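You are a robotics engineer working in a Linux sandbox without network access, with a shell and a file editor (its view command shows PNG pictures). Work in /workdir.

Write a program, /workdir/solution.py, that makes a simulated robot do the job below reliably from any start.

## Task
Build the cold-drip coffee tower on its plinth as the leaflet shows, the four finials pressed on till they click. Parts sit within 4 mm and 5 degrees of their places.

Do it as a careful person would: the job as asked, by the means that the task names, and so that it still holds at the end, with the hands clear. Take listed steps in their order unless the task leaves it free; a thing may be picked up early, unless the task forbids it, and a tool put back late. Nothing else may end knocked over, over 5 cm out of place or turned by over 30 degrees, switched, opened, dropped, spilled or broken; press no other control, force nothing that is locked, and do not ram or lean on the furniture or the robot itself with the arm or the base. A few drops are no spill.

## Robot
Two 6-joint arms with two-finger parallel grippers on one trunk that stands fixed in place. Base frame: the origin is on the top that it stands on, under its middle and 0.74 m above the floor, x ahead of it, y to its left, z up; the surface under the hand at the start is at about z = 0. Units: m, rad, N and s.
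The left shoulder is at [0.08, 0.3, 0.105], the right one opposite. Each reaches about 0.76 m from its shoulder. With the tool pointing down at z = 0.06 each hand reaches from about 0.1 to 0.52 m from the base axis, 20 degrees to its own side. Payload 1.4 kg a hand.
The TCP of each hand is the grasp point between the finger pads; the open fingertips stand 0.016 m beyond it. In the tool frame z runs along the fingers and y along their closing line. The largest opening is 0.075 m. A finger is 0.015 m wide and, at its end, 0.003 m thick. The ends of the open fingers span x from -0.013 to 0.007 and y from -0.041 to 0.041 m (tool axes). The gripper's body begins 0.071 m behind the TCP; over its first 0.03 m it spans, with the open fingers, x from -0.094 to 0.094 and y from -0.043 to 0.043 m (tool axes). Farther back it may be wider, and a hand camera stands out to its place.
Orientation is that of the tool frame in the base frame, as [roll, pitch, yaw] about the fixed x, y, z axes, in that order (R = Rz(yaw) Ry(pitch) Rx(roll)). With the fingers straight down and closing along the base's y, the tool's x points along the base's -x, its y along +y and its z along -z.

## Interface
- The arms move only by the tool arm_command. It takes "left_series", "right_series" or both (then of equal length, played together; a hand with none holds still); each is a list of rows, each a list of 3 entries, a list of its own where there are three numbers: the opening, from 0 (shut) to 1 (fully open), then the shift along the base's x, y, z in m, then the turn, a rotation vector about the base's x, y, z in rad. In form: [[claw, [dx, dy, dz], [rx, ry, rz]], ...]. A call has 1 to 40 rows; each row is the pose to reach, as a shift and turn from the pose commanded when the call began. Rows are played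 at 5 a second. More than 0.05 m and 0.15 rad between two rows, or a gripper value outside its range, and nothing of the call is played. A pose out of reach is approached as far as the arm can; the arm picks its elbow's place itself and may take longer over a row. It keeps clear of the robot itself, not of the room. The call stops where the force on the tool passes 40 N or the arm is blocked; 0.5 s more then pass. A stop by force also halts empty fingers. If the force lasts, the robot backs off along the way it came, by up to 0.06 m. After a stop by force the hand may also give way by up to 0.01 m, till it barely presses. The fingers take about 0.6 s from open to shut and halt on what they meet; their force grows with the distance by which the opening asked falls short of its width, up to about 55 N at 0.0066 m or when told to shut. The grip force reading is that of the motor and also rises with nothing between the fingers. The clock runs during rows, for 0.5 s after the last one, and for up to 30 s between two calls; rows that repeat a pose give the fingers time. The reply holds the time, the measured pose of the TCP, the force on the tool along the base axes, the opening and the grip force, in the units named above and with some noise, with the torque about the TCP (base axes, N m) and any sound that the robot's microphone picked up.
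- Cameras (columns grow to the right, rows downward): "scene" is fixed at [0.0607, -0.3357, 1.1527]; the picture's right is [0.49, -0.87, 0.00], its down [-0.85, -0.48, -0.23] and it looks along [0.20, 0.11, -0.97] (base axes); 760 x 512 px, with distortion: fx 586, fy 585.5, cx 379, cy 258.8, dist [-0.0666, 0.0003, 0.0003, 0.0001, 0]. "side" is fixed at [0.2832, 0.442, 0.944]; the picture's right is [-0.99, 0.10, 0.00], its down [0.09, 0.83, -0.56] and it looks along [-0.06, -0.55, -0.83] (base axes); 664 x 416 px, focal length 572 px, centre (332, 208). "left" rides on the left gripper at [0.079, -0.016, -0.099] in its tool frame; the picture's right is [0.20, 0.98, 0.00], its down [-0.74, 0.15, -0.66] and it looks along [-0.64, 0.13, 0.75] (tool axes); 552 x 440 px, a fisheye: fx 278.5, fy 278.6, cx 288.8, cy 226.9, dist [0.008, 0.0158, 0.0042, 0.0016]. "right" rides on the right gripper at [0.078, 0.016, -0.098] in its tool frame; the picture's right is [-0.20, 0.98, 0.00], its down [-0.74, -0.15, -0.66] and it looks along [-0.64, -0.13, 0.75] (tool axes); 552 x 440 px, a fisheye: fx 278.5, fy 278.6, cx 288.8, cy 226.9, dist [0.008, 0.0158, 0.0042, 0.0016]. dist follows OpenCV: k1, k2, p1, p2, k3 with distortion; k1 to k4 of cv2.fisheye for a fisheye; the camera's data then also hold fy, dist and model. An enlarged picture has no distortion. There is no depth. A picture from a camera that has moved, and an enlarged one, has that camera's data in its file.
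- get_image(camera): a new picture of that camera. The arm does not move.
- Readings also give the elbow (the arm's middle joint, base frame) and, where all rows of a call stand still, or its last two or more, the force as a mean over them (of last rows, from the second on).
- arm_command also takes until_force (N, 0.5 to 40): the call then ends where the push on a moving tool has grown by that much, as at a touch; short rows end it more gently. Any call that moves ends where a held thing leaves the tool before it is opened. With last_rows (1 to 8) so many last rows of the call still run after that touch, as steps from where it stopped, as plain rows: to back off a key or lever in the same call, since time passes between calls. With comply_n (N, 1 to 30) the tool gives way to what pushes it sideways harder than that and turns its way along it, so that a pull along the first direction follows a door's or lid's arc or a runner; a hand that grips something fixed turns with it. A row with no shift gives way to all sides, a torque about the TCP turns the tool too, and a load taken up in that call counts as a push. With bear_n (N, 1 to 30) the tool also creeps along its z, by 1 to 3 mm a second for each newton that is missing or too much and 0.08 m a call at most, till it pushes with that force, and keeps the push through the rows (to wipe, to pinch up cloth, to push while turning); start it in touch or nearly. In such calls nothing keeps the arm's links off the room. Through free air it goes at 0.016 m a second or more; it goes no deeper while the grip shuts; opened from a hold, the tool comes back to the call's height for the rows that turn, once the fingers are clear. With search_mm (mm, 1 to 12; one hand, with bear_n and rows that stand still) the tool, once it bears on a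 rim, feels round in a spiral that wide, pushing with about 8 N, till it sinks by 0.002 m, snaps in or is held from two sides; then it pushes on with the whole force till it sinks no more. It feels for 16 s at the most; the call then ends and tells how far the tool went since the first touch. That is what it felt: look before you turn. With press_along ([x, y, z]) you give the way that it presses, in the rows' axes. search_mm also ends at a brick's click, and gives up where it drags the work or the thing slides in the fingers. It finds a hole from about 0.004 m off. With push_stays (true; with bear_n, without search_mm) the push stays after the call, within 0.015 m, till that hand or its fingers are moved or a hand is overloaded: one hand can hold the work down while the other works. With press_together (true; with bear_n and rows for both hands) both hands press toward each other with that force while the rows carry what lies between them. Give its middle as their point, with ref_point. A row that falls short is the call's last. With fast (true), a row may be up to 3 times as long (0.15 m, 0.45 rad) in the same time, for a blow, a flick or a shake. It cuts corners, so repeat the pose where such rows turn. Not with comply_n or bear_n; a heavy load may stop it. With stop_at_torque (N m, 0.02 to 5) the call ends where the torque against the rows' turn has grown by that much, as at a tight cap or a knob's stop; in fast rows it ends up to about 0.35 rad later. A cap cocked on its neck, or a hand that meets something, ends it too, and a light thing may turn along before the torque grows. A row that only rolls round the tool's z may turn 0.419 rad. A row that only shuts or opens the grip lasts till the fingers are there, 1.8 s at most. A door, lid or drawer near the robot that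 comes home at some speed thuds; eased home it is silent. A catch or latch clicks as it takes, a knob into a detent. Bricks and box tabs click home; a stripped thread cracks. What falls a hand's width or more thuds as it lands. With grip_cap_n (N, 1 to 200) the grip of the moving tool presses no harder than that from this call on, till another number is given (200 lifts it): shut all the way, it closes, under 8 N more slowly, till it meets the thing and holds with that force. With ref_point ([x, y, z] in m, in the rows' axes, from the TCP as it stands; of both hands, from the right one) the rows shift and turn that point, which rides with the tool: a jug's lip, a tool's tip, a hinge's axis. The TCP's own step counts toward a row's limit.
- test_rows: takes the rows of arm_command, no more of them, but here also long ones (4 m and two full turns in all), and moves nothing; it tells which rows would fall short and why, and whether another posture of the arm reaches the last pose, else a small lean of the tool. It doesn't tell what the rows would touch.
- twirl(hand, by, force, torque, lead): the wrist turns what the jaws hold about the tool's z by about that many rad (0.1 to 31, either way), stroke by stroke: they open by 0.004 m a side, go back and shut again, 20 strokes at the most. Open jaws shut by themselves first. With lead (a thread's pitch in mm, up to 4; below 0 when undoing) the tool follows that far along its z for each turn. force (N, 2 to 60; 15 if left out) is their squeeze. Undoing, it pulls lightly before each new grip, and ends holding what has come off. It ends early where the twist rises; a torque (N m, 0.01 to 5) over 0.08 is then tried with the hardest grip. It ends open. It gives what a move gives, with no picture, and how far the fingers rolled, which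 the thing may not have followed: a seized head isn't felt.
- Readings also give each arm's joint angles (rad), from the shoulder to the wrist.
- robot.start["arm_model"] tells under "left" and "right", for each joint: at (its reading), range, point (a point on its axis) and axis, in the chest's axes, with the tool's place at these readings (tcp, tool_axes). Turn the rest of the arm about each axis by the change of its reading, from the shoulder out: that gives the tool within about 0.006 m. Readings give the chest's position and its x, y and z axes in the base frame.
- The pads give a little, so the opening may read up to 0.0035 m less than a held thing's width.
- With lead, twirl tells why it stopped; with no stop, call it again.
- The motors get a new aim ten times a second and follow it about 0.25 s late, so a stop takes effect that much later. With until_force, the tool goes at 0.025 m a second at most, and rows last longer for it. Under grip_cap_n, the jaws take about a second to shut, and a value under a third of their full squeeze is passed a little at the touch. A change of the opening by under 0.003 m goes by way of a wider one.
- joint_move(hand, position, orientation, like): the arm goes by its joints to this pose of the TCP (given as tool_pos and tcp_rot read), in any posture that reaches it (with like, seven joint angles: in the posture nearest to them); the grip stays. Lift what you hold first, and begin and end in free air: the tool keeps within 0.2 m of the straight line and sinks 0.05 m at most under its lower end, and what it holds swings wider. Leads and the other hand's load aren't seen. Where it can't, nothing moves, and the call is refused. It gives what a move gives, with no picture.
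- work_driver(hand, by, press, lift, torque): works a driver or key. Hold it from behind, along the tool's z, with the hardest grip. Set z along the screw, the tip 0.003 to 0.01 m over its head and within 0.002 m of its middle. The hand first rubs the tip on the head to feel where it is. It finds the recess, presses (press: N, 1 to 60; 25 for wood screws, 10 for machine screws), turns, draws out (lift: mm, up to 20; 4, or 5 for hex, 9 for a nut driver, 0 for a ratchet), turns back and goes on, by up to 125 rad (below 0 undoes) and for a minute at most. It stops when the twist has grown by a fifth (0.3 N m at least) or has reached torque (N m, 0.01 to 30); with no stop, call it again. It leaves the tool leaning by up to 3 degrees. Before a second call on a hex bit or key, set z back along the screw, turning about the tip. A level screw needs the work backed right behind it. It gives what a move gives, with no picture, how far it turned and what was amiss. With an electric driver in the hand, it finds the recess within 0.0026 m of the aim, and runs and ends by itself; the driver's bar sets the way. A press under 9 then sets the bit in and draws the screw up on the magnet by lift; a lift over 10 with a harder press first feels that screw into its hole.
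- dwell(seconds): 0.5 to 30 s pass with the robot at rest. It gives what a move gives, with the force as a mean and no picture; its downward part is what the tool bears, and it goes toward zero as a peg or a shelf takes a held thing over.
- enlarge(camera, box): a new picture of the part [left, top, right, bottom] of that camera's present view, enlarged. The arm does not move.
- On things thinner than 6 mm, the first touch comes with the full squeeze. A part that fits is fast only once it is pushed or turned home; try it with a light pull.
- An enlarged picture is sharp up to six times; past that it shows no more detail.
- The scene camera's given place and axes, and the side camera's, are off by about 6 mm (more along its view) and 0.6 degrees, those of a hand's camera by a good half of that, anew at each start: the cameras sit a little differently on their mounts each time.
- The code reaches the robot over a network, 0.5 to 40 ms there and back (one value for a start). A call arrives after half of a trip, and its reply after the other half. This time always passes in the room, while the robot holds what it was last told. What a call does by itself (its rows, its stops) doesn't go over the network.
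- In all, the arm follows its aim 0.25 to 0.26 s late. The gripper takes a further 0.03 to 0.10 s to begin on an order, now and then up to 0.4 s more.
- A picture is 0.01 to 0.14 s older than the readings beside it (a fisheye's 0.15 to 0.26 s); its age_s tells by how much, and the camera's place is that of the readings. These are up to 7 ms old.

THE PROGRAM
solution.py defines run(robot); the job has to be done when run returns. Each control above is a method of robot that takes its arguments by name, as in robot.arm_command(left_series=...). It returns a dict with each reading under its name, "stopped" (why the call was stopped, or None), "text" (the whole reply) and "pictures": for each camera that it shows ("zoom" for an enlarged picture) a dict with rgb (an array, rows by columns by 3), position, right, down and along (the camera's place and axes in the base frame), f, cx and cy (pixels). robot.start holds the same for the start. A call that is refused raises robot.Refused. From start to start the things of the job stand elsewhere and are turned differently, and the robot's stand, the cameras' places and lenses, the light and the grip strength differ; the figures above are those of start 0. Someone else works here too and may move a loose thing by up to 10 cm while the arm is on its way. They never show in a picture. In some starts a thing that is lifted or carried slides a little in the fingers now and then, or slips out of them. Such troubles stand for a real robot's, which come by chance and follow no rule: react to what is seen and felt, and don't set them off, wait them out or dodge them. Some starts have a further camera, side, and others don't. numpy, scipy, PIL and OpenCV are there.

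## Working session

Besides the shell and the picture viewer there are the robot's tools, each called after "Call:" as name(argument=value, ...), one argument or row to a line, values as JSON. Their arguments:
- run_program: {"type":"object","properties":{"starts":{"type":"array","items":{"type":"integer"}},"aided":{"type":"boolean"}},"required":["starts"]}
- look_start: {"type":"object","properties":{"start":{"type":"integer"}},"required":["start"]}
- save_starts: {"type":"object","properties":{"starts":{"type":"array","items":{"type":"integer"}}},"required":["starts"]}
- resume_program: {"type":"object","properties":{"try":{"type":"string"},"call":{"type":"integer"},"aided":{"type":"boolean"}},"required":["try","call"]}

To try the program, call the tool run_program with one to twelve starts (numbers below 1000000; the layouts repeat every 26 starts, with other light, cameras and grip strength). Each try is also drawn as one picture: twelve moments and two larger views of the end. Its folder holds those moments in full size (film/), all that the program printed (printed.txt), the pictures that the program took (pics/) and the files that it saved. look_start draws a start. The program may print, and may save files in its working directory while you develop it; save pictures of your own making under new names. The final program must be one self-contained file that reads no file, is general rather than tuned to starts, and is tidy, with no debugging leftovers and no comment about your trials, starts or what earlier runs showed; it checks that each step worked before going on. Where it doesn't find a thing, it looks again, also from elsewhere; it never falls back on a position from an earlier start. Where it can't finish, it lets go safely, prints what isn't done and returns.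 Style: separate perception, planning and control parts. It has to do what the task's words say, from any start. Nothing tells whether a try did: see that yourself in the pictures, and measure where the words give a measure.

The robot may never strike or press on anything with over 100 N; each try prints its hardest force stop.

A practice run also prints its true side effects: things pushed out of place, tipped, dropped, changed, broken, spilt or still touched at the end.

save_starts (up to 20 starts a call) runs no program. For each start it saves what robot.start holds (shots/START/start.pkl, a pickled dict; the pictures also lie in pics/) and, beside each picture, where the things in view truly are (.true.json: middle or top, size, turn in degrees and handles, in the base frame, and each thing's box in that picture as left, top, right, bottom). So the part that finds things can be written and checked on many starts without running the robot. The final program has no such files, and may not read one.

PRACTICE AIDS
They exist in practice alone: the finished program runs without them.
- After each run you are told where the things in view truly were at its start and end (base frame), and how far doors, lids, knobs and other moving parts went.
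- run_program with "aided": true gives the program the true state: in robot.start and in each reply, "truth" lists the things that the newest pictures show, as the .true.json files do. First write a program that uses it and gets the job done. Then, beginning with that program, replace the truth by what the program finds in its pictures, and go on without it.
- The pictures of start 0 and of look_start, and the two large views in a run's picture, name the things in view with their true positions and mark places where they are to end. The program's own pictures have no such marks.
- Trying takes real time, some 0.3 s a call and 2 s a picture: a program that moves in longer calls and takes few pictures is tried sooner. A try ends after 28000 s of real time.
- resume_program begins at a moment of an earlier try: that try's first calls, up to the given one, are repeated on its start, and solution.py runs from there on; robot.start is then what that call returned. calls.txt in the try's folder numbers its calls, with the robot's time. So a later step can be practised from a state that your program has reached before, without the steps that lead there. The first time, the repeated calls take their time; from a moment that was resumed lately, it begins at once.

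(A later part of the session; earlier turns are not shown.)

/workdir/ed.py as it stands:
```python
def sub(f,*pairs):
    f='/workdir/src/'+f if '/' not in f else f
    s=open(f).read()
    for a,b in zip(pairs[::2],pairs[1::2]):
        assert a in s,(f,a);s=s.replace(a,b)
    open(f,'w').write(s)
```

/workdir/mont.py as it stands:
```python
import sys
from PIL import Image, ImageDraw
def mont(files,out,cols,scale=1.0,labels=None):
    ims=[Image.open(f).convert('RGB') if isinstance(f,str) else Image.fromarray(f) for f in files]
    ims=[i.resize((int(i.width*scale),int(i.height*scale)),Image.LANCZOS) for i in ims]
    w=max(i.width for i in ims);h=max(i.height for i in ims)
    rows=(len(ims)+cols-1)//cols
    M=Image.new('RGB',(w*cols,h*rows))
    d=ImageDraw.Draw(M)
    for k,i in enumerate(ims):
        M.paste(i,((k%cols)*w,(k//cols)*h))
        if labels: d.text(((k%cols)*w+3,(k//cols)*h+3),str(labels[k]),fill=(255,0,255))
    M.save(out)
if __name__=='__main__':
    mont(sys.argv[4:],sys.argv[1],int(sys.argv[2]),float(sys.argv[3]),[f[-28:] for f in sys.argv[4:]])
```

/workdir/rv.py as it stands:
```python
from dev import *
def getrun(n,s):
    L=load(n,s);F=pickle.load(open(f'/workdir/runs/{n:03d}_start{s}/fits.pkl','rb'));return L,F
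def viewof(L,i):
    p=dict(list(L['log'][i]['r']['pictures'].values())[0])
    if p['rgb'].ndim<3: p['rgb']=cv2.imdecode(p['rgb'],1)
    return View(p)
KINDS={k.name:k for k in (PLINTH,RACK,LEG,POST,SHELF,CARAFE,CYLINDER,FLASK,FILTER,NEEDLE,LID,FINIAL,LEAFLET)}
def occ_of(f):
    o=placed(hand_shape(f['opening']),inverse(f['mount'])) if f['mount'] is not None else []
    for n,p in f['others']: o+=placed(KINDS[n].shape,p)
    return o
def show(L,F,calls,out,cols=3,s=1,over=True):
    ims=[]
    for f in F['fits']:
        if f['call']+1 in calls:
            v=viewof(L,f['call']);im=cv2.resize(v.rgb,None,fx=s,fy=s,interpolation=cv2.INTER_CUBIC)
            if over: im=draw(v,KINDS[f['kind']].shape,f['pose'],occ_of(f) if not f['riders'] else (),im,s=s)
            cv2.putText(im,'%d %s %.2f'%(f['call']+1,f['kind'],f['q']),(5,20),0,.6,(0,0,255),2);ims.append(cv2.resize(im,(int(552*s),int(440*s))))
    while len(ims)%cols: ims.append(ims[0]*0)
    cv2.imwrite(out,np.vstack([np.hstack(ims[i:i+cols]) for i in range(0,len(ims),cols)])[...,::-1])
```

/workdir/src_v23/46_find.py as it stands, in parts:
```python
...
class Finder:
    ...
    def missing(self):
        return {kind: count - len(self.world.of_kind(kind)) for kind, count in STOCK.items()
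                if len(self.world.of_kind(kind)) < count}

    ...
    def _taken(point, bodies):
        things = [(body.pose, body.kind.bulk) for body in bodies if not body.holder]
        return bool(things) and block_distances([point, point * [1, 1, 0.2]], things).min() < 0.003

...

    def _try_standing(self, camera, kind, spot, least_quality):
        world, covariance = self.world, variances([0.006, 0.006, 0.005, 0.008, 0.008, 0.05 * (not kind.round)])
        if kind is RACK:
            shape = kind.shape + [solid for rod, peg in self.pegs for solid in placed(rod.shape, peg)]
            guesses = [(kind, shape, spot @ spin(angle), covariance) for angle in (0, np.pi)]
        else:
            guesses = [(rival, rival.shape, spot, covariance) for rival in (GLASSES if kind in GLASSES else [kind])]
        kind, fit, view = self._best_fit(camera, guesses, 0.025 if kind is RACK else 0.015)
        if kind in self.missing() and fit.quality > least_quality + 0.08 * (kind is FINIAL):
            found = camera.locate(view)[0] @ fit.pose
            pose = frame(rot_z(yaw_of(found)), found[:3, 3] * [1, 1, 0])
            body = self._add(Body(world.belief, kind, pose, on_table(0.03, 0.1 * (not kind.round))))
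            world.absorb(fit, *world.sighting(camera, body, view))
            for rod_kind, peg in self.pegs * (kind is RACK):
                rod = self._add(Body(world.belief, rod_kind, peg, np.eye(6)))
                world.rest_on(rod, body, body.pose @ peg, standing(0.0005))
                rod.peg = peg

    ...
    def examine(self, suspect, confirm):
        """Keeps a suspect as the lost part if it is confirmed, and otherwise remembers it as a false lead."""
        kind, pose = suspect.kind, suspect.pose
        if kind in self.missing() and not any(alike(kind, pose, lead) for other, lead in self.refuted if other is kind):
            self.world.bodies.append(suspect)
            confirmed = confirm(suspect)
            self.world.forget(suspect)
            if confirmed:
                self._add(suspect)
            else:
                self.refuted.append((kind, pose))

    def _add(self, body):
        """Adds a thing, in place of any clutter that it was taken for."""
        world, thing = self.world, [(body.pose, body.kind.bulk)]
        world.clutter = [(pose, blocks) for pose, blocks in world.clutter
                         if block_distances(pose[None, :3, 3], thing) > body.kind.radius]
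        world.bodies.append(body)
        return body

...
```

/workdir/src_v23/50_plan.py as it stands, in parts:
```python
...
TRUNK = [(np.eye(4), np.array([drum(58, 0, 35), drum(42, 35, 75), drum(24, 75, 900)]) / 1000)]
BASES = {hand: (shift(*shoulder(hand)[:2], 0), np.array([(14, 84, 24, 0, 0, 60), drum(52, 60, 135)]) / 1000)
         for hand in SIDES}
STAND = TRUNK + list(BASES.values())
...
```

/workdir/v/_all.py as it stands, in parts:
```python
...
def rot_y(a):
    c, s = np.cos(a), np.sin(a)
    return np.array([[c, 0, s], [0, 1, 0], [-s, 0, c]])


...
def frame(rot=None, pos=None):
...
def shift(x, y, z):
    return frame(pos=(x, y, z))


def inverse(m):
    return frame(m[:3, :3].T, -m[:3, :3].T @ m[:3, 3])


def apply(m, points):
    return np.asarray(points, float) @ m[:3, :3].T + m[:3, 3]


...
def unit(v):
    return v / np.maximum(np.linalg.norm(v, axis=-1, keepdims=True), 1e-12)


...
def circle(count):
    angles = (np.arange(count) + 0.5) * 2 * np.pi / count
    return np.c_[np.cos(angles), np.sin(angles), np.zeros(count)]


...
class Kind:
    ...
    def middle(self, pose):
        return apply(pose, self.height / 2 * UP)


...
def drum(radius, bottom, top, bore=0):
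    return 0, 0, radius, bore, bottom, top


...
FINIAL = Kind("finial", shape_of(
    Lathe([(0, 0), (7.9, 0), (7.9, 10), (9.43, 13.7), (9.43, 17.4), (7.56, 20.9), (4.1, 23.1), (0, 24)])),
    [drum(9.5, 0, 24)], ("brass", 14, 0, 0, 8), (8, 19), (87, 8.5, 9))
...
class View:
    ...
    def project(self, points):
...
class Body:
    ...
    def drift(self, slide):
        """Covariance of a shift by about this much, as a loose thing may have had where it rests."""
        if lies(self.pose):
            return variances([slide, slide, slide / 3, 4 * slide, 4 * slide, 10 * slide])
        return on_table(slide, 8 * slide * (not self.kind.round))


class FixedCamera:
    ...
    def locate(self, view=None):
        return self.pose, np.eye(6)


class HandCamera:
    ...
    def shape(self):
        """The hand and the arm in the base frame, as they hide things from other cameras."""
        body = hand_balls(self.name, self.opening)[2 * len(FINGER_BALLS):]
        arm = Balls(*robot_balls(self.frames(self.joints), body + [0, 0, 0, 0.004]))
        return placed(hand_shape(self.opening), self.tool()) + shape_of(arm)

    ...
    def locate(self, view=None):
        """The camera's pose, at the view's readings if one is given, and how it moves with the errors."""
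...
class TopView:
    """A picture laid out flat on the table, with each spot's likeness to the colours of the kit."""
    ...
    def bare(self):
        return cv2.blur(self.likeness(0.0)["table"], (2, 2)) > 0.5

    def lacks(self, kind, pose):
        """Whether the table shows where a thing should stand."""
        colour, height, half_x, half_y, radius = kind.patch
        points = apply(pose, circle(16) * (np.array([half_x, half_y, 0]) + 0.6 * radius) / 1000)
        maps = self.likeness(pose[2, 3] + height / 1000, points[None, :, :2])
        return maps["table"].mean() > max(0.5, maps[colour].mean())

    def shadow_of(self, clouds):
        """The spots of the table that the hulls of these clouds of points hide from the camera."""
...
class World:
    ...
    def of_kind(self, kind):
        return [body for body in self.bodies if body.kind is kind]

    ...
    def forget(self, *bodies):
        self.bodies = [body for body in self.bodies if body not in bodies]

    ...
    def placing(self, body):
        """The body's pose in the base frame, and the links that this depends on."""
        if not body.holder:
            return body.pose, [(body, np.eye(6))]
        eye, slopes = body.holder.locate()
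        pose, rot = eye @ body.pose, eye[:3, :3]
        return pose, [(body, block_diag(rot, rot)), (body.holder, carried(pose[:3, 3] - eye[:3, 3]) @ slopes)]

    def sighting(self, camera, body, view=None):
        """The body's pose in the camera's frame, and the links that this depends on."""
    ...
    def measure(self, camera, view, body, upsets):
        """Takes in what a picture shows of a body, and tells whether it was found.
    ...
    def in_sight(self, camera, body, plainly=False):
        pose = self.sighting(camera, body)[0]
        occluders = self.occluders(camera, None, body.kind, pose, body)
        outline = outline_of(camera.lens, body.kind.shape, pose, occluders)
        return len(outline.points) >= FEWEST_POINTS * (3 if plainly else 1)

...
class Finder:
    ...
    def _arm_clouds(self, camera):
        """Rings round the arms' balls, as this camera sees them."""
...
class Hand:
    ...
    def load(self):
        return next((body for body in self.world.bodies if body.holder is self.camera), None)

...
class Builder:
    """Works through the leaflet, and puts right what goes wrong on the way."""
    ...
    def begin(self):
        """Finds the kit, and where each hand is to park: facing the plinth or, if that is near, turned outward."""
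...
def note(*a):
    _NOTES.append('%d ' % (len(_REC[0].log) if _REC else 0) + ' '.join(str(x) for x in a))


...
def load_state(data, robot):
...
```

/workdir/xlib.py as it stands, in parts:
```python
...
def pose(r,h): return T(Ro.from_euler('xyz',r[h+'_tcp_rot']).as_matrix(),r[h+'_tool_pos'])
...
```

View /workdir/v/head.png

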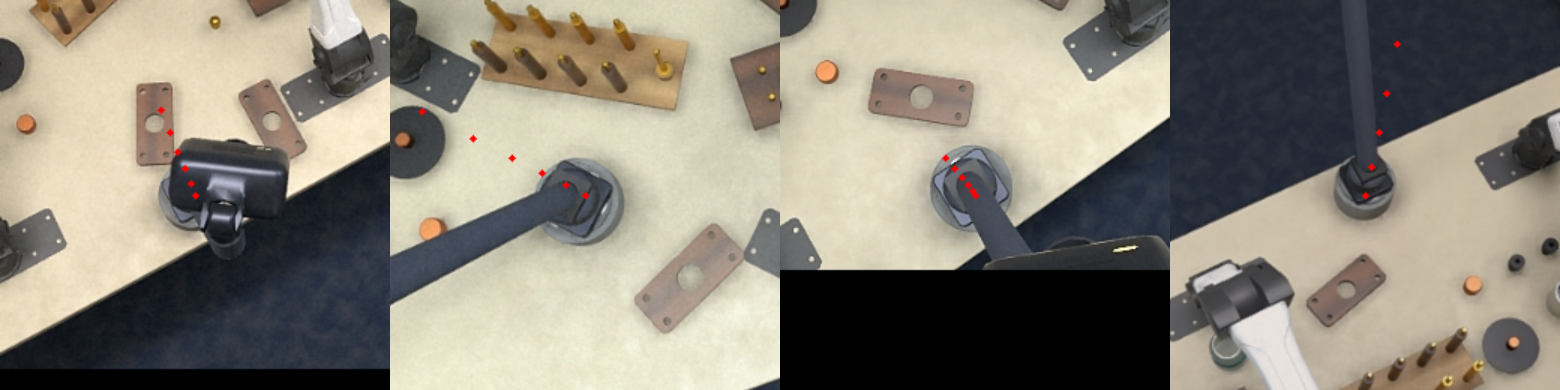

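```bash
cd /workdir && cat > m31.py <<'E'
from rv import *
import glob
def cam(run,s):
    f=sorted(glob.glob(f'runs/0{run}_start{s}/pics/*scene*.png'))[0]
    j=json.load(open(f[:-4]+'.json'));P=np.array(j['position']);Rr=np.array([j['right'],j['down'],j['along']])
    def px(p):
        q=Rr@(np.array(p)-P);return np.array([j['cx']+j['f']*q[0]/q[2],j['cy']+j['f']*q[1]/q[2]])
    c=px((0,0,0)).astype(int)
    def ray(u,v):
        u,v=c+np.array([u,v])/1.5-130;return unit(Rr.T@np.array([(u-j['cx'])/j['f'],(v-j['cy'])/j['f'],1]))
    return P,ray
pl=[]
for k,a,b in (((23,165),(175,200),(0,275)),((23,154),(197,195),(232,260)),((22,142),(196,150),(186,0))):
    P,ray=cam(*k);n=unit(np.cross(ray(*a),ray(*b)));pl.append((n,n@P))
N=np.array([p[0] for p in pl]);D=np.array([p[1] for p in pl])
for z in (.1,.3,.5,.7,.9): 
    x,res,*_=np.linalg.lstsq(N[:,:2],D-N[:,2]*z,rcond=None);print(z,x.round(3),np.sqrt(res).round(3))
P,ray=cam(23,158)
for name,uv in (('head',(230,178)),('neck',(222,215)),('pole top',(226,245)),('l',(172,178)),('r',(288,182)),('f',(232,142)),('b',(228,215))):
    r=ray(*uv);print(name,[(P+r*(z-P[2])/r[2]).round(3).tolist() for z in (.7,.8,.9,1.0)])
E
python m31.py; cat > m32.py <<'E'
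from rv import *
import glob
ims=[]
for f in sorted(glob.glob('runs/02[123]_start*/pics/000_s*.png')):
    j=json.load(open(f[:-4]+'.json'));P=np.array(j['position']);Rr=np.array([j['right'],j['down'],j['along']])
    q=Rr@(np.array([-.19,0,.85])-P);u=np.array([j['cx']+j['f']*q[0]/q[2],j['cy']+j['f']*q[1]/q[2]]);im=cv2.imread(f)
    if q[2]>0 and -80<u[0]<im.shape[1]+80 and -80<u[1]<im.shape[0]+80: print(f,P.round(2),u.round())
E
python m32.py; grep -n "def shadow_of" -A14 src/42_spot.py; grep -n "def corners_of" -A10 src/*.py | cut -d- -f3- | head -14
```

```text
0.1 [-0.02  -0.001] [0.002]
0.3 [-0.081 -0.001] [0.]
0.5 [-0.141 -0.001] [0.002]
0.7 [-0.202 -0.   ] [0.004]
0.9 [-0.262 -0.   ] [0.005]
head [[-0.137, -0.02, 0.7], [-0.156, -0.015, 0.8], [-0.176, -0.01, 0.9], [-0.195, -0.004, 1.0]]
neck [[-0.16, -0.001, 0.7], [-0.177, 0.002, 0.8], [-0.193, 0.005, 0.9], [-0.21, 0.008, 1.0]]
pole top [[-0.183, 0.007, 0.7], [-0.196, 0.009, 0.8], [-0.21, 0.011, 0.9], [-0.224, 0.013, 1.0]]
l [[-0.114, 0.021, 0.7], [-0.137, 0.021, 0.8], [-0.159, 0.021, 0.9], [-0.181, 0.022, 1.0]]
r [[-0.163, -0.06, 0.7], [-0.179, -0.05, 0.8], [-0.195, -0.039, 0.9], [-0.211, -0.029, 1.0]]
f [[-0.111, -0.036, 0.7], [-0.134, -0.028, 0.8], [-0.157, -0.021, 0.9], [-0.179, -0.014, 1.0]]
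b [[-0.163, -0.005, 0.7], [-0.179, -0.002, 0.8], [-0.195, 0.002, 0.9], [-0.211, 0.005, 1.0]]
runs/021_start131/pics/000_side.png [-0.42 -0.7   1.17] [ 26. -19.]
runs/021_start132/pics/000_scene.png [-0.12 -0.05  1.18] [340. 583.]
runs/021_start132/pics/000_side.png [-0.03  0.55  1.32] [595.  90.]
runs/021_start138/pics/000_side.png [-0.34 -0.59  1.08] [  8. -45.]
runs/021_start140/pics/000_side.png [-0.34 -0.59  1.16] [  3. -29.]
runs/021_start148/pics/000_side.png [-0.43 -0.84  1.45] [113.  58.]
runs/022_start140/pics/000_side.png [-0.34 -0.59  1.16] [  3. -29.]
runs/022_start143/pics/000_scene.png [-0.15 -0.2   1.46] [156. 442.]
runs/022_start144/pics/000_scene.png [-0.12 -0.34  1.49] [ 21. 455.]
runs/022_start150/pics/000_scene.png [ 0.17 -0.41  1.27] [18. 18.]
runs/023_start158/pics/000_scene.png [-0.29  0.02  1.49] [350. 412.]
runs/023_start160/pics/000_scene.png [-0.2  -0.18  1.36] [145. 479.]
runs/023_start161/pics/000_scene.png [ 0.09 -0.31  1.45] [-60. 302.]
runs/023_start164/pics/000_side.png [-0.06 -0.69  1.14] [-52. -75.]
48:    def shadow_of(self, clouds):
49-        """The spots of the table that the hulls of these clouds of points hide from the camera."""
50-        mask = np.zeros(self.logs.shape[:2], np.uint8)
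51-        for points in (apply(self.back, cloud) for cloud in clouds):
52-            if np.any(ahead := points[:, 2] > 0.02):
53-                pixels = self.view.project(points[ahead]).clip(-2000, 2000)
54-                cv2.fillConvexPoly(mask, cv2.convexHull(np.int32(np.rint(pixels))), 1)
55-        return cv2.dilate(self._laid_out(mask, 0.0)[0], np.ones((7, 7))) > 0
56-
57-    def spots(self, kind, count):
58-        """The likeliest poses of a thing that stands on the table: its colour within its footprint, table around."""
59-        colour, height, *footprint = kind.patch
60-        maps = self.likeness(height / 1000)
61-        return self._matches(maps[colour], maps["table"], np.array(footprint) / 1000, count)
62-
src/25_parts.py:56:def corners_of(blocks):
    """Corners of the boxes round some blocks."""
    return np.array([(x * (half_x + corner), y * (half_y + corner), z) for half_x, half_y, corner, _, *levels in blocks
                     for x, y, z in itertools.product((-1, 1), (-1, 1), levels)])


def block_distances(points, things):
    """Distance from each point to the nearest of some things, each given by its pose and its blocks."""
    backs = np.float32([back for pose, blocks in things for back in [inverse(pose)] * len(blocks)])
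    half_x, half_y, corner, bore, bottom, top = np.float32(np.concatenate([blocks for _, blocks in things])).T
    x, y, z = (np.float32(points) @ backs[:, k, :3].T + backs[:, k, 3] for k in range(3))
```

```bash
cd /workdir && grep -n "STAND\|TRUNK" src/*.py | cut -c1-170; sed -n 20,175p src/44_world.py; sed -n 20,80p dev.py | cut -c1-220
```

```text
src/46_find.py:190:        things = STAND + [(self.world.placing(body)[0], body.kind.blocks) for body in self.world.bodies]
src/50_plan.py:3:TRUNK = [(np.eye(4), np.array([drum(58, 0, 35), drum(42, 35, 75), drum(24, 75, 900)]) / 1000)]
src/50_plan.py:6:STAND = TRUNK + list(BASES.values())
src/50_plan.py:35:        to_trunk, guarded = block_distances(centres, TRUNK) - radii, np.r_[on_tool, GUARD_BALLS]
src/55_steps.py:58:    room = np.minimum(room + 0.015, block_distances(points + 0.01 * UP, things + STAND))
    def forget(self, *bodies):
        self.bodies = [body for body in self.bodies if body not in bodies]

    def rest_on(self, body, support, pose, covariance):
        """Takes the body to stand at this pose, which is known relative to its support."""
        body.pose, body.holder = pose, None
        self.belief.rebase(body.index, [(support, carried(pose[:3, 3] - support.pose[:3, 3]))], covariance)

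    def doubt(self, body, covariance):
        self.belief.rebase(body.index, [(body, np.eye(6))], covariance)

    def doubt_tower(self):
        """Takes the tower to have been jogged as a whole."""
        parts = [body for body in self.bodies if body.seated or body.kind is PLINTH]
        middle = np.mean([body.pose[:3, 3] for body in parts], axis=0)
        self.belief.shake([(body, carried(body.pose[:3, 3] - middle)) for body in parts], on_table(0.004, 0.04))

    def take(self, body, camera):
        body.pose, links = self.sighting(camera, body)
        body.holder, body.peg = camera, None
        self.belief.rebase(body.index, links, np.zeros((6, 6)))

    def leave(self, body):
        body.pose, links = self.placing(body)
        body.holder = None
        self.belief.rebase(body.index, links, np.zeros((6, 6)))

    def placing(self, body):
        """The body's pose in the base frame, and the links that this depends on."""
        if not body.holder:
            return body.pose, [(body, np.eye(6))]
        eye, slopes = body.holder.locate()
        pose, rot = eye @ body.pose, eye[:3, :3]
        return pose, [(body, block_diag(rot, rot)), (body.holder, carried(pose[:3, 3] - eye[:3, 3]) @ slopes)]

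    def sighting(self, camera, body, view=None):
        """The body's pose in the camera's frame, and the links that this depends on."""
        if body.holder is camera:
            return body.pose, [(body, np.eye(6))]
        (pose, links), (eye, slopes) = self.placing(body), camera.locate(view)
        back = block_diag(eye[:3, :3].T, eye[:3, :3].T)
        links = links + [(camera, -carried(pose[:3, 3] - eye[:3, 3]) @ slopes)]
        return inverse(eye) @ pose, [(member, back @ part) for member, part in links]

    def picture(self, camera):
        return View(self.robot.get_image(camera=camera.name)["pictures"][camera.name])

    def zoom(self, camera, points, margin):
        """An enlarged picture round points given in the camera's frame, or None if they are out of view."""
        lens = camera.lens
        pixels = lens.project(points)[points[:, 2] > 0.02]
        if not lens.inside(np.r_[pixels, pixels.mean(axis=0, keepdims=True)] if len(pixels) else pixels, 10).any():
            return None
        margin = margin * lens.focal[0] / np.linalg.norm(points.mean(axis=0))
        low, high = np.maximum(pixels.min(axis=0) - margin, 0), np.minimum(pixels.max(axis=0) + margin, lens.size)
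        size = lens.size * np.clip(((high - low) / lens.size).max(), 1 / 6, 1)
        if size[0] > 0.6 * lens.size[0]:
            return self.picture(camera)
        corner = np.clip((low + high - size) / 2, 0, lens.size - size)
        box = np.r_[corner, corner + size].astype(int).tolist()
        return View(self.robot.enlarge(camera=camera.name, box=box)["pictures"]["zoom"])

    def occluders(self, camera, view, kind, pose, skipped=None):
        """The solids, in the camera's frame, that may hide a thing at this pose."""
        back, middle = inverse(camera.locate(view)[0]), kind.middle(pose)
        solids = [solid for hand in self.hands.values() if hand is not camera for solid in placed(hand.shape(), back)]
        if camera.name in SIDES:
            solids += placed(hand_shape(camera.opening), inverse(camera.mount))
        for body in self.bodies:
            other = body.pose if body.holder is camera else back @ self.placing(body)[0]
            centre = body.kind.middle(other)
            reach = sum(np.hypot(k.radius, k.height / 2) / np.linalg.norm(c)
                        for k, c in ((kind, middle), (body.kind, centre)))
            if body is not skipped and np.linalg.norm(unit(centre) - unit(middle)) < 1.2 * reach:
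                solids += placed(body.kind.shape, other)
        return solids

    def absorb(self, fit, prior, links):
        """Takes in a fit, no further than the shapes are known: least of all in depth and for small outlines."""
        middle = fit.points.mean(axis=0)
        extent = 2 * np.sqrt(np.mean(np.sum((fit.points - middle) ** 2, axis=1)))
        floor = block_diag(np.eye(3) * extent ** 2 + np.outer(middle, middle), 2 * np.eye(3)) / extent ** 2
        lever = carried(fit.pose[:3, 3] - middle)
        damping = np.linalg.inv(np.eye(6) + fit.information @ lever @ floor @ lever.T * self.SHAPE_ERROR ** 2)
        pull = fit.information @ step_between(prior, fit.pose) + fit.pull
        self.belief.observe(links, damping @ fit.information, damping @ pull)

    def measure(self, camera, view, body, upsets):
        """Takes in what a picture shows of a body, and tells whether it was found.

        upsets are covariances of ever larger shifts that it may have had; one is assumed if it fits clearly better.
        """
        kind, (prior, links) = body.kind, self.sighting(camera, body, view)
        axis, slopes = prior[:3, 2] * kind.round, links[0][1]
        least = block_diag(np.eye(3) * 0.0004 ** 2, (np.eye(3) - np.outer(axis, axis)) * 0.004 ** 2)
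        spread, occluders = 2 * self.belief.spread(links) + least, self.occluders(camera, view, kind, prior, body)
        in_glass = kind in (FILTER, NEEDLE) and any(getattr(solid, "clear", False) for solid, _ in occluders)
        fit, least_fit = fit_pose(view, kind.shape, prior, spread, occluders), kind.least_fit - 0.14 * in_glass
        for rank, upset in enumerate(upsets):
            if fit.quality > (0.9 if rank == 0 else least_fit if in_glass else 0.8):
                break
            other = fit_pose(view, kind.shape, prior, spread + slopes @ upset @ slopes.T, occluders)
            gain = other.quality - max(fit.quality, kind.least_fit)
            if gain > 0.06 + 0.03 * rank and len(other.points) >= FEWEST_POINTS:
                note('  upset', rank, camera.name, kind.name, '%.2f %.2f' % (fit.quality, other.quality), (step_between(prior, other.pose) * 1000).round(1))
                self.doubt(body, upset)
                fit = other
        note_fit(self, camera, view, body, fit, prior)
        found = fit.quality > least_fit and len(fit.points) >= FEWEST_POINTS
        if found:
            self.absorb(fit, prior, links)
        return found

    def in_sight(self, camera, body, plainly=False):
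        pose = self.sighting(camera, body)[0]
        occluders = self.occluders(camera, None, body.kind, pose, body)
        outline = outline_of(camera.lens, body.kind.shape, pose, occluders)
        return len(outline.points) >= FEWEST_POINTS * (3 if plainly else 1)

    def look(self, camera, *bodies, upsets=()):
        """Measures bodies in one picture and returns those that were found. The last one may have had upsets."""
        shown = [body for body in bodies if self.in_sight(camera, body)]
        if not shown:
            return []
        sightings = [self.sighting(camera, body) for body in shown]
        points = [apply(pose, corners_of(body.kind.blocks)) for body, (pose, _) in zip(shown, sightings)]
        doubt = max(np.linalg.eigvalsh(self.belief.spread(links)[:3, :3]).max() for _, links in sightings)
        margin = 0.003 + 2.5 * np.sqrt(doubt) + sum(1.5 * np.sqrt(upset.diagonal()[:3].max()) for upset in upsets[:1])
        view = self.zoom(camera, np.concatenate(points), margin)
        return [body for body in shown if view and self.measure(camera, view, body, upsets * (body is bodies[-1]))]

    def compare(self, cameras, body, guides, upsets=()):
        """Measures a body together with the things that it is to fit, by the first camera that shows them."""
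        for camera in cameras:
            if camera.name in SIDES:
                camera.loosen(0.02)
            if self.in_sight(camera, body):
                found = self.look(camera, *guides, body, upsets=upsets)
                if body in found and len(found) > 1:
                    return True
                if camera.name in SIDES and not found:
                    camera.loosen(3.0, scale=4.0)
        return False

    def measure_fingers(self, camera):
        """Finds where the camera sits on its hand from the fingertips that it sees."""
        prior, shape = inverse(camera.mount), finger_shape(FINGER_END, camera.opening)
        tips = apply(prior, [(0, y * (camera.opening / 2 + 0.006), z) for y in (-1, 1) for z in (-0.008, 0.018)])
        view = self.zoom(camera, tips, 0.01)
        slopes = -block_diag(prior[:3, :3], prior[:3, :3]) @ carried(-camera.mount[:3, 3])
        links = [(camera, slopes @ np.eye(len(camera.errors))[camera.MOUNT])]
        spread = 2 * self.belief.spread(links) + variances([0.0004] * 3, [0.002] * 3)
        fit = fit_pose(view, shape, prior, spread, placed(finger_shape(FINGER_ROOT, camera.opening), prior))
        if fit.quality > 0.7:
            self.absorb(fit, prior, links)
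        return fit.quality > 0.7
def cov_world(C,sig):
    R=np.kron(np.eye(2),C[:3,:3].T);return R@np.diag(np.square(sig))@R.T
def truth(s):
    T={}
    for f in glob.glob(f'/workdir/shots/{s}/pics/*.true.json'):
        for t in json.load(open(f))['things']: T[(t['name'],tuple(t['centre']))]=t
    return list(T.values())
def start(s): return pickle.load(open(f'/workdir/shots/{s}/start.pkl','rb'))
def rack_of(T):
    n=[t for t in T if t['name']=='valve needle'][0];R=rot_z(np.radians(n['yaw']));return frame(R,np.r_[n['centre'][:2],0]-R@[.105,0,0])
SURV=[(8,0),(8,3),(8,9),(9,1),(9,2),(9,5),(9,7),(9,10),(9,12)]
KN={'wooden leg':LEG,'brass post':POST,'tower shelf':SHELF,'carafe':CARAFE,'narrow coffee cylinder':CYLINDER,'wide water flask':FLASK,'drip filter':FILTER,'valve needle':NEEDLE,'flask lid':LID}
def tpose(t): return frame(rot_z(np.radians(t['yaw'])),[*t['centre'][:2],t['foot_top_z'][0]])
class FakeSurvey:
    def __init__(s,r,n): s.L=load(r,n);s.start=s.L['start'];s.n=0
    def get_image(s,camera): return {'pictures':{camera:pics(s.L,'scene 1.7' if camera=='scene' else 'side')[0][1]}}
    def enlarge(s,camera,box):
        s.n+=1;c=np.array(box).reshape(2,2).mean(0);T=pics(s.L,'tile')
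        t,p,l=min(T,key=lambda x:np.abs((np.array(x[2]['args']['box']).reshape(2,2).mean(0)-c)/[111,75]).max())
        tb=np.array(l['args']['box']).reshape(2,2);k=760/222;b=(np.array(box).reshape(2,2)-tb[0])*k
        if np.abs((tb.mean(0)-c)/[111,75]).max()>.8: return {'pictures':{'zoom':pics(s.L,'scene 1.7')[0][1]}}
        b=np.clip(b,0,[760,511]).astype(int);return {'pictures':{'zoom':{**p,'rgb':p['rgb'][b[0,1]:b[1,1],b[0,0]:b[1,0]],'cx':p['cx']-b[0,0],'cy':p['cy']-b[0,1]}}}
```

```bash
cd /workdir && python - <<'E'
from ed import sub
sub('src/50_plan.py',
"""STAND = TRUNK + list(BASES.values())
""","""STAND = TRUNK + list(BASES.values())
MAST = [(frame(rot_y(-0.293), (0.01, 0, 0)), np.array([drum(20, 75, 660)]) / 1000),
        (shift(-0.15, 0, 0), np.array([drum(55, 650, 750)]) / 1000)]
""")
sub('src/46_find.py',
"""        things = STAND + [(self.world.placing(body)[0], body.kind.blocks) for body in self.world.bodies]
""","""        things = STAND + MAST + [(self.world.placing(body)[0], body.kind.blocks) for body in self.world.bodies]
""",
"""    def _try_standing(self, camera, kind, spot, least_quality):
""",'''    def _known(self, camera, view, kind, pose):
        """Whether what a view shows at this pose is a thing that was found before, perhaps by another camera."""
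        world, ray = self.world, unit(kind.middle(pose))

        def offset(body):
            return np.linalg.norm(np.cross(ray, kind.middle(world.sighting(camera, body, view)[0])))

        near = [body for body in world.of_kind(kind) if offset(body) < 0.035]
        for body in near:
            note('  twin? %.1f' % (1000 * offset(body)))
            world.measure(camera, view, body, [body.drift(0.008)])
            note('  twin: %.1f' % (1000 * offset(body)))
        return any(offset(body) < 0.01 for body in near)

    def _try_standing(self, camera, kind, spot, least_quality):
''',
"""        if kind in self.missing() and fit.quality > least_quality + 0.08 * (kind is FINIAL):
            found""","""        plausible = kind in self.missing() and fit.quality > least_quality + 0.08 * (kind is FINIAL)
        if plausible and not self._known(camera, view, kind, fit.pose):
            found""",
"""            if confirmed:
                self._add(suspect)""","""            if confirmed and not self._taken(kind.middle(suspect.pose), self.world.of_kind(kind)):
                self._add(suspect)""")
E
cat > m33.py <<'E'
from rv import *
import dev,traceback
G=dev.__dict__
class End(BaseException): pass
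class Replay:
    class Refused(Exception): pass
    def __init__(s,L,last): s.L=L;s.start=L['start'];s.i=0;s.log=[];s.last=last;s.truth=None
    def call(s,name,**k):
        ent=s.L['log']
        if name=='enlarge':
            c=np.array(k['box']).reshape(2,2).mean(0)
            cand=[(np.abs(np.array(l['args']['box']).reshape(2,2).mean(0)-c).max(),j) for j,l in enumerate(ent[:s.last]) if 'box' in l['args'] and l['args']['camera']==k['camera'] and s.i-12<=j<s.i+14]
            d,j=min(cand,default=(99,0))
            if d>12: r=s.lastpic
            else: r=ent[j]['r']
        else:
            while s.i<s.last and not (set(k)==set(ent[s.i]['args']) and k.get('camera')==ent[s.i]['args'].get('camera')): s.i+=1
            if s.i>=s.last: raise End
            r=ent[s.i]['r'];s.i+=1
            if name=='get_image': s.lastpic=r
        s.log.append(0);r=dict(r);P={}
        for n,p in (r.get('pictures') or {}).items():
            p=dict(p)
            if p['rgb'].ndim<3: p['rgb']=cv2.imdecode(p['rgb'],1)
            P['zoom' if name=='enlarge' else n]=p
        r['pictures']=P
        if name=='enlarge' and d<=12: s.i=max(s.i,j+1)
        return r
    def __getattr__(s,name): return lambda **k:s.call(name,**k)
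for run,n,last in ((23,158,56),(23,154,49)):
    R=Replay(load(run,n),last);G['_REC'][:]=[R];G['_NOTES'].clear();G['note_fit']=G['note_state']=lambda *a:None
    b=Builder(R)
    try: b.begin()
    except End: pass
    except Exception: print(traceback.format_exc()[-500:])
    print(n,[x[:110] for x in G['_NOTES'] if 'twin' in x or 'survey' in x])
    print([x.pose[:2,3].round(3).tolist() for x in b.world.of_kind(FINIAL)],[(p[:2,3]*1000).round().tolist() for p,bl in b.world.clutter if np.linalg.norm(p[:2,3])<.24])
E
time python m33.py 2>&1 | cut -c1-700
```

```text
158 ["45 survey scene {'shelf': 1, 'carafe': 1, 'coffee cylinder': 1, 'water flask': 1, 'lid': 1, 'finial': 2}", "64 survey scene {'shelf': 1, 'water flask': 1, 'finial': 2}", "73 survey side {'shelf': 1, 'water flask': 1}"]
[[0.347, -0.811], [0.235, -0.165], [0.14, -0.304], [0.372, -0.241]] [[3.0, -164.0], [78.0, -164.0], [105.0, -170.0], [-75.0, -152.0], [-75.0, 106.0], [33.0, -152.0]]
154 ["29 survey scene {'coffee cylinder': 1, 'lid': 1, 'finial': 2}"]
[[0.38, -0.509], [0.367, -0.604]] [[-93.0, -152.0], [-90.0, -104.0], [-96.0, -62.0]]
real	0m36.627s
user	0m37.490s
sys	0m1.119s
```

```bash
cd /workdir && sed -n '3,6p;18p;31,60p' runs/023_start158/notes.txt | cut -c1-150; grep -nE "survey|MISHAP|vanished|STEP finial" runs/023_start154/notes.txt | cut -c1-140; cat > m34.py <<'E'
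from rv import *
class R: pass
for f in ('runs/023_start158/state_01_55.bin','runs/023_start158/state_02_167.bin','runs/023_start154/state_01_48.bin'):
    b=load_state(open(f,'rb').read(),R());w=b.world
    print([x.pose[:3,3].round(3).tolist() for x in w.of_kind(FINIAL)],[c.locate()[0][:3,3].round(2) for c in w.fixed])
E
python m34.py
```

```text
55 survey side {}
57     see sc finial 0.24 67 [-30.   16.6   0.2] [ 0.  1. -0.]
57   vanished finial
68   fallen? scene finial (array([0.393, 0.47 , 0.012]), 74, 0.48, 100)
88     see sc finial 0.25 67 [-30.8  17.1   0.3] [ 0.  1. -0.]
102 survey side {}
105     see le plinth 0.83 916 [ 16.2 -35.6  57.4] [-68. -64.  -9.]
106     see le plinth 0.67 917 [ -1.8 -19.1  -8.8] [-11.  -2. -21.]
111     see ri plinth 0.86 891 [12.6  7.3 -0.3] [20. -2. -3.]
115     see ri plinth 0.90 923 [-0.1 -1.   0.2] [-13. -20.   1.]
119     see ri plinth 0.83 932 [ 1.2 -1.6  1.5] [-14.  -8.  -0.]
123     see ri plinth 0.78 931 [0.8 0.6 0.5] [15.  2. -2.]
127     see ri plinth 0.94 858 [0.3 1.2 0.5] [12. -2. -0.]
130 STEP carafe right 1.12 8 0.057 True 
133     see ri carafe 0.86 393 [-1.3 -4.8  7. ] [-13.  -8.  -1.]
135     see ri carafe 0.82 394 [-1.   0.2 -0.3] [ 0.  4. -0.]
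137     see ri carafe 0.78 394 [ 0.7  0.2 -1. ] [ 1.  4. -1.]
138    settle 2.5 [ 2.  -1.4  0.9 -9.1 -2.8 -1.5]
139    settle 0.6 [ 0.4 -0.   0.9 -2.9  3.9 19.1]
140   grip carafe 0.0561 29.9
141     see ri carafe* 0.78 363 [-0.1  0.7 -0.3] [ 0. -2. -1.]
143     see ri carafe* 0.82 356 [-0.  0. -0.] [-1. -0.  0.]
147     see ri carafe* 0.80 356 [-0.1  0.1  0. ] [2. 2. 0.]
148     see ri plinth 0.74 929 [-0.3  0.  -0.1] [ 1. -0.  5.]
150     see ri carafe* 0.81 356 [-0.   0.1 -0. ] [1. 1. 0.]
151     see ri plinth 0.70 838 [-0.2 -0.9  0. ] [ 1. -3. -3.]
152     see le plinth 0.65 911 [-1.8 11.5  4. ] [ 8. -1.  6.]
152     see le carafe* 0.78 344 [-1.1  2.3  1.5] [ 4. -1. -0.]
152   second view True
153    settle 3.0 [  2.6  -1.3  -0.2  -5.7 -29.8  -0.5]
154    settle 0.7 [ -0.3  -0.2  -0.1  -0.9 -18.5 -24.8]
155   entered -4.2 [ -0.7  -0.1   4.2  -7.7 -60.3 -25.5]
156   down [-0.2 -0.2 -0.4 -1.2  3.3 -0.8] [1.5, 0.5, 5.3]
158     see ri carafe* 0.77 356 [ 0.  -0.  -0.1] [-1.  1.  0.]
159     see ri plinth 0.69 834 [-0.2 -0.3  0.3] [ 1. -3. -0.]
1:27 survey scene {'coffee cylinder': 1, 'lid': 1, 'finial': 2}
2:43 survey scene {'coffee cylinder': 1, 'finial': 1}
3:48 survey side {}
509:631 STEP finial right 0.72 30 0.019 True 
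541:672 STEP finial right 0.68 30 0.019 True 
573:713 STEP finial right 0.56 30 0.019 True 
607:756 STEP finial right 0.69 36 0.019 True 
610:760 MISHAP the finial is not where it was
623:795 survey scene {'finial': 1}
635:815 survey scene {'finial': 1}
636:817 survey side {}
639:823 STEP finial right 0.69 36 0.019 True 
[[0.235, -0.165, -0.0], [0.348, -0.812, -0.0], [0.359, -0.264, -0.0], [0.14, -0.306, -0.0]] [array([-0.29,  0.02,  1.49]), array([-0.08, -1.47,  0.88])]
[[0.229, -0.163, -0.0], [0.349, -0.808, -0.0], [0.354, -0.259, -0.0], [0.362, -0.8, -0.0]] [array([-0.3 ,  0.02,  1.49]), array([-0.08, -1.47,  0.88])]
[[0.38, -0.509, -0.0], [0.367, -0.604, -0.0], [0.05, -0.702, -0.0], [0.359, -0.61, -0.0]] [array([-0.07, -0.01,  1.1 ]), array([-0.26, -0.93,  0.68])]
```

```bash
cd /workdir && sed -n 1,47p src/42_spot.py; sed -n 62,90p src/42_spot.py; grep -n "def shape" -B1 -A12 src/40_belief.py; grep -n "def robot_balls" -A16 src/35_build.py
```

```text
# ---------------------------------------------------------------- perception: spotting things on the table by colour

def ramp(x, low, high):
    return np.clip((x - low) / (high - low), 0, 1).astype(np.float32)


class TopView:
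    """A picture laid out flat on the table, with each spot's likeness to the colours of the kit."""
    CELL = 0.003
    GRID = np.stack(np.meshgrid(np.arange(-0.3, 0.85, CELL), np.arange(-0.95, 0.8, CELL), indexing="ij"), axis=-1)

    def __init__(self, view, camera_pose):
        self.view, self.back = view, inverse(camera_pose)
        self.logs = np.log(cv2.GaussianBlur(view.rgb, (0, 0), 0.7).astype(np.float32) + 8)
        x, y = np.moveaxis(self.GRID, -1, 0)
        colours, self.seen = self._laid_out(self.logs, 0.0)
        middle = colours[self.seen & (x > 0.05) & (x < 0.5) & (np.abs(y + 0.1) < 0.5)]
        self.table = np.median(middle[middle[:, 0] >= np.median(middle[:, 0]) - 0.2], axis=0) if len(middle) else 0.0

    def _laid_out(self, image, height, grid=GRID):
        points = apply(self.back, np.concatenate([grid, np.full(grid.shape[:2] + (1,), height)], axis=2))
        pixels = self.view.project(points.reshape(-1, 3)).reshape(grid.shape)
        return self.view.sample(image, pixels), self.view.inside(pixels) & (points[..., 2] > 0.02)

    def likeness(self, height, grid=GRID):
        colours, seen = self._laid_out(self.logs, height, grid)
        red, light, blue = np.moveaxis(colours - self.table, -1, 0)
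        warm, yellow = red - light, light - blue
        maps = {"table": (ramp(-np.abs(warm), -0.07, -0.04) * ramp(-np.abs(yellow - 0.02), -0.12, -0.07)
                          * ramp(light, -0.6, -0.4)),
                "dark wood": ramp(warm, 0.0, 0.06) * ramp(-light, 0.12, 0.3) * ramp(-yellow, -0.4, -0.25),
                "light wood": ramp(warm, 0.05, 0.12) * ramp(yellow, 0.03, 0.12),
                "brass": ramp(yellow, 0.25, 0.6) * ramp(-warm, -0.55, -0.4),
                "glass": ramp(-warm, 0.01, 0.05) * ramp(-light, 0.05, 0.2) * ramp(light, -1.5, -1.1),
                "white": ramp(-yellow, 0.03, 0.08) * ramp(light, -0.15, 0.0)}
        return {name: likeness * seen for name, likeness in maps.items()}

    def bare(self):
        return cv2.blur(self.likeness(0.0)["table"], (2, 2)) > 0.5

    def lacks(self, kind, pose):
        """Whether the table shows where a thing should stand."""
        colour, height, half_x, half_y, radius = kind.patch
        points = apply(pose, circle(16) * (np.array([half_x, half_y, 0]) + 0.6 * radius) / 1000)
        maps = self.likeness(pose[2, 3] + height / 1000, points[None, :, :2])
        return maps["table"].mean() > max(0.5, maps[colour].mean())


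    def strays(self, kind, known, count):
        """The likeliest places of a toppled part: where something that is not known covers the table."""
        height, radius = np.array(kind.toppled[1:]) / 1000
        maps = self.likeness(min(height, radius))
        odd = np.maximum(1 - maps["table"], maps["glass"]) * (self.seen & ~known)
        return self._matches(odd, 1 - odd, np.array([kind.height / 2 - radius, 0, radius]), count)

    def _matches(self, inside, around, footprint, count):
        """Frames on the table at which a footprint (half length, half width, corner radius) suits two maps best."""
        half, radius = footprint[:2], footprint[2]
        reach = int((np.hypot(*half) + radius + 0.03) / self.CELL)
        offsets = np.stack(np.mgrid[-reach:reach + 1, -reach:reach + 1], axis=-1) * self.CELL
        yaws, scores = np.arange(0, np.pi, np.pi / 30 if half.any() else np.pi), []
        for yaw in yaws:
            gap = np.linalg.norm(np.maximum(np.abs(offsets @ rot_z(yaw)[:2, :2]) - half, 0), axis=2) - radius
            inner, outer = (np.float32(m / m.sum()) for m in (gap <= 0, (gap > 0.008) & (gap < 0.022)))
            free = 0.25 + 0.75 * cv2.filter2D(around, -1, outer)
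            scores.append(cv2.filter2D(inside, -1, inner - 0.6 * outer) * free)
        best, turned, found = np.max(scores, axis=0), np.argmax(scores, axis=0), []
        while len(found) < count and best.max() > 0.13:
            cell = np.unravel_index(best.argmax(), best.shape)
            found.append(frame(rot_z(yaws[turned[cell]]), np.r_[self.GRID[cell], 0]))
            best[np.linalg.norm(self.GRID - self.GRID[cell], axis=2) < max(1.2 * (np.hypot(*half) + radius), 0.018)] = 0
        return found
139-
140:    def shape(self):
141-        """The hand and the arm in the base frame, as they hide things from other cameras."""
142-        body = hand_balls(self.name, self.opening)[2 * len(FINGER_BALLS):]
143-        arm = Balls(*robot_balls(self.frames(self.joints), body + [0, 0, 0, 0.004]))
144-        return placed(hand_shape(self.opening), self.tool()) + shape_of(arm)
145-
146-    def readings_for(self, pose):
147-        """The joint readings at which the tool truly has this pose."""
148-        aim = joints = joints_for(self.name, pose)
149-        for _ in range(4):
150-            if np.all(np.isfinite(joints)):
151-                joints = joints + aim - joints_for(self.name, self.tool(joints))
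152-        return joints
107:def robot_balls(frames, on_tool):
108-    """Centres and radii of balls that cover the arm and what rides on the tool, for any array of link frames."""
109-    groups = [(6, on_tool)] + [(link, np.array(balls) / 1000) for link, balls in ARM_BALLS.items()]
110-    centres = [balls[:, :3] @ np.swapaxes(frames[..., k, :3, :3], -1, -2) + frames[..., k, None, :3, 3]
111-               for k, balls in groups]
112-    return np.concatenate(centres, axis=-2), np.concatenate([balls[:, 3] for _, balls in groups])
```

```bash
cd /workdir && cat > m35.py <<'E'
from rv import *
import dev
G=dev.__dict__
class R: log=[]
G['_REC'][:]=[R];G['note_fit']=lambda *a:None
for f,run,n,call,drop in (('runs/023_start158/state_01_55.bin',23,158,101,3),('runs/023_start154/state_01_48.bin',23,154,47,3)):
    b=load_state(open(f,'rb').read(),R());w=b.world;L=load(run,n);cam=w.fixed[1]
    fin=w.of_kind(FINIAL);w.forget(fin[drop])
    view=viewof(L,call);w.zoom=lambda *a:view
    mid=cam.locate(view)[0];ray=mid[:3,:3]@unit(np.r_[(view.size/2-view.centre)/view.focal,1]) if hasattr(view,'centre') else None
    p=mid[:3,3]+ray*(0.012-mid[2,3])/ray[2];spot=shift(p[0],p[1],0)
    G['_NOTES'].clear();b.finder._try_standing(cam,FINIAL,spot,.72)
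    print(n,p.round(3),G['_NOTES'],[x.pose[:2,3].round(3).tolist() for x in w.of_kind(FINIAL)])
L=load(23,158);v=viewof(L,56);cv2.imwrite('v/hid.png',v.rgb[...,::-1])
E
python m35.py 2>&1 | tail -5 | cut -c1-400
```

```text
158 [ 0.356 -0.801  0.012] ['0   twin? 12.5', '0   twin: 0.1'] [[0.237, -0.161], [0.353, -0.807], [0.361, -0.258]]
154 [ 0.356 -0.606  0.012] ['0   twin? 7.2', '0   twin: 0.1'] [[0.377, -0.512], [0.364, -0.607], [0.047, -0.704]]
```

```bash
cd /workdir && cat > m36.py <<'E'
from rv import *
class R: log=[]
b=load_state(open('runs/023_start158/state_01_55.bin','rb').read(),R());w=b.world;L=load(23,158);cam=w.fixed[0]
v=viewof(L,55);top=TopView(v,cam.locate()[0]);body=w.of_kind(FINIAL)[3]
u=v.project(apply(inverse(cam.locate()[0]),[FINIAL.middle(body.pose)]))[0]
sh=top.shadow_of(b.finder._arm_clouds(cam));cell=np.unravel_index(np.linalg.norm(top.GRID-body.pose[:2,3],axis=2).argmin(),sh.shape)
print(u,top.lacks(FINIAL,body.pose),w.in_sight(cam,body),sh[cell],'bare in arm shadow',(sh&top.bare()).sum(),sh.sum())
im=v.rgb.copy();cv2.circle(im,tuple(u.astype(int).tolist()),6,(255,0,0),1);x,y=u.astype(int)
z=viewof(L,56).rgb
a=cv2.resize(im[y-80:y+80,x-110:x+110],(660,480));cv2.imwrite('v/hid.png',np.hstack([a,cv2.resize(z,(712,480))])[...,::-1])
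E
python m36.py
```

```text
[407.7683 286.7551] True True True bare in arm shadow 13033 36154
```

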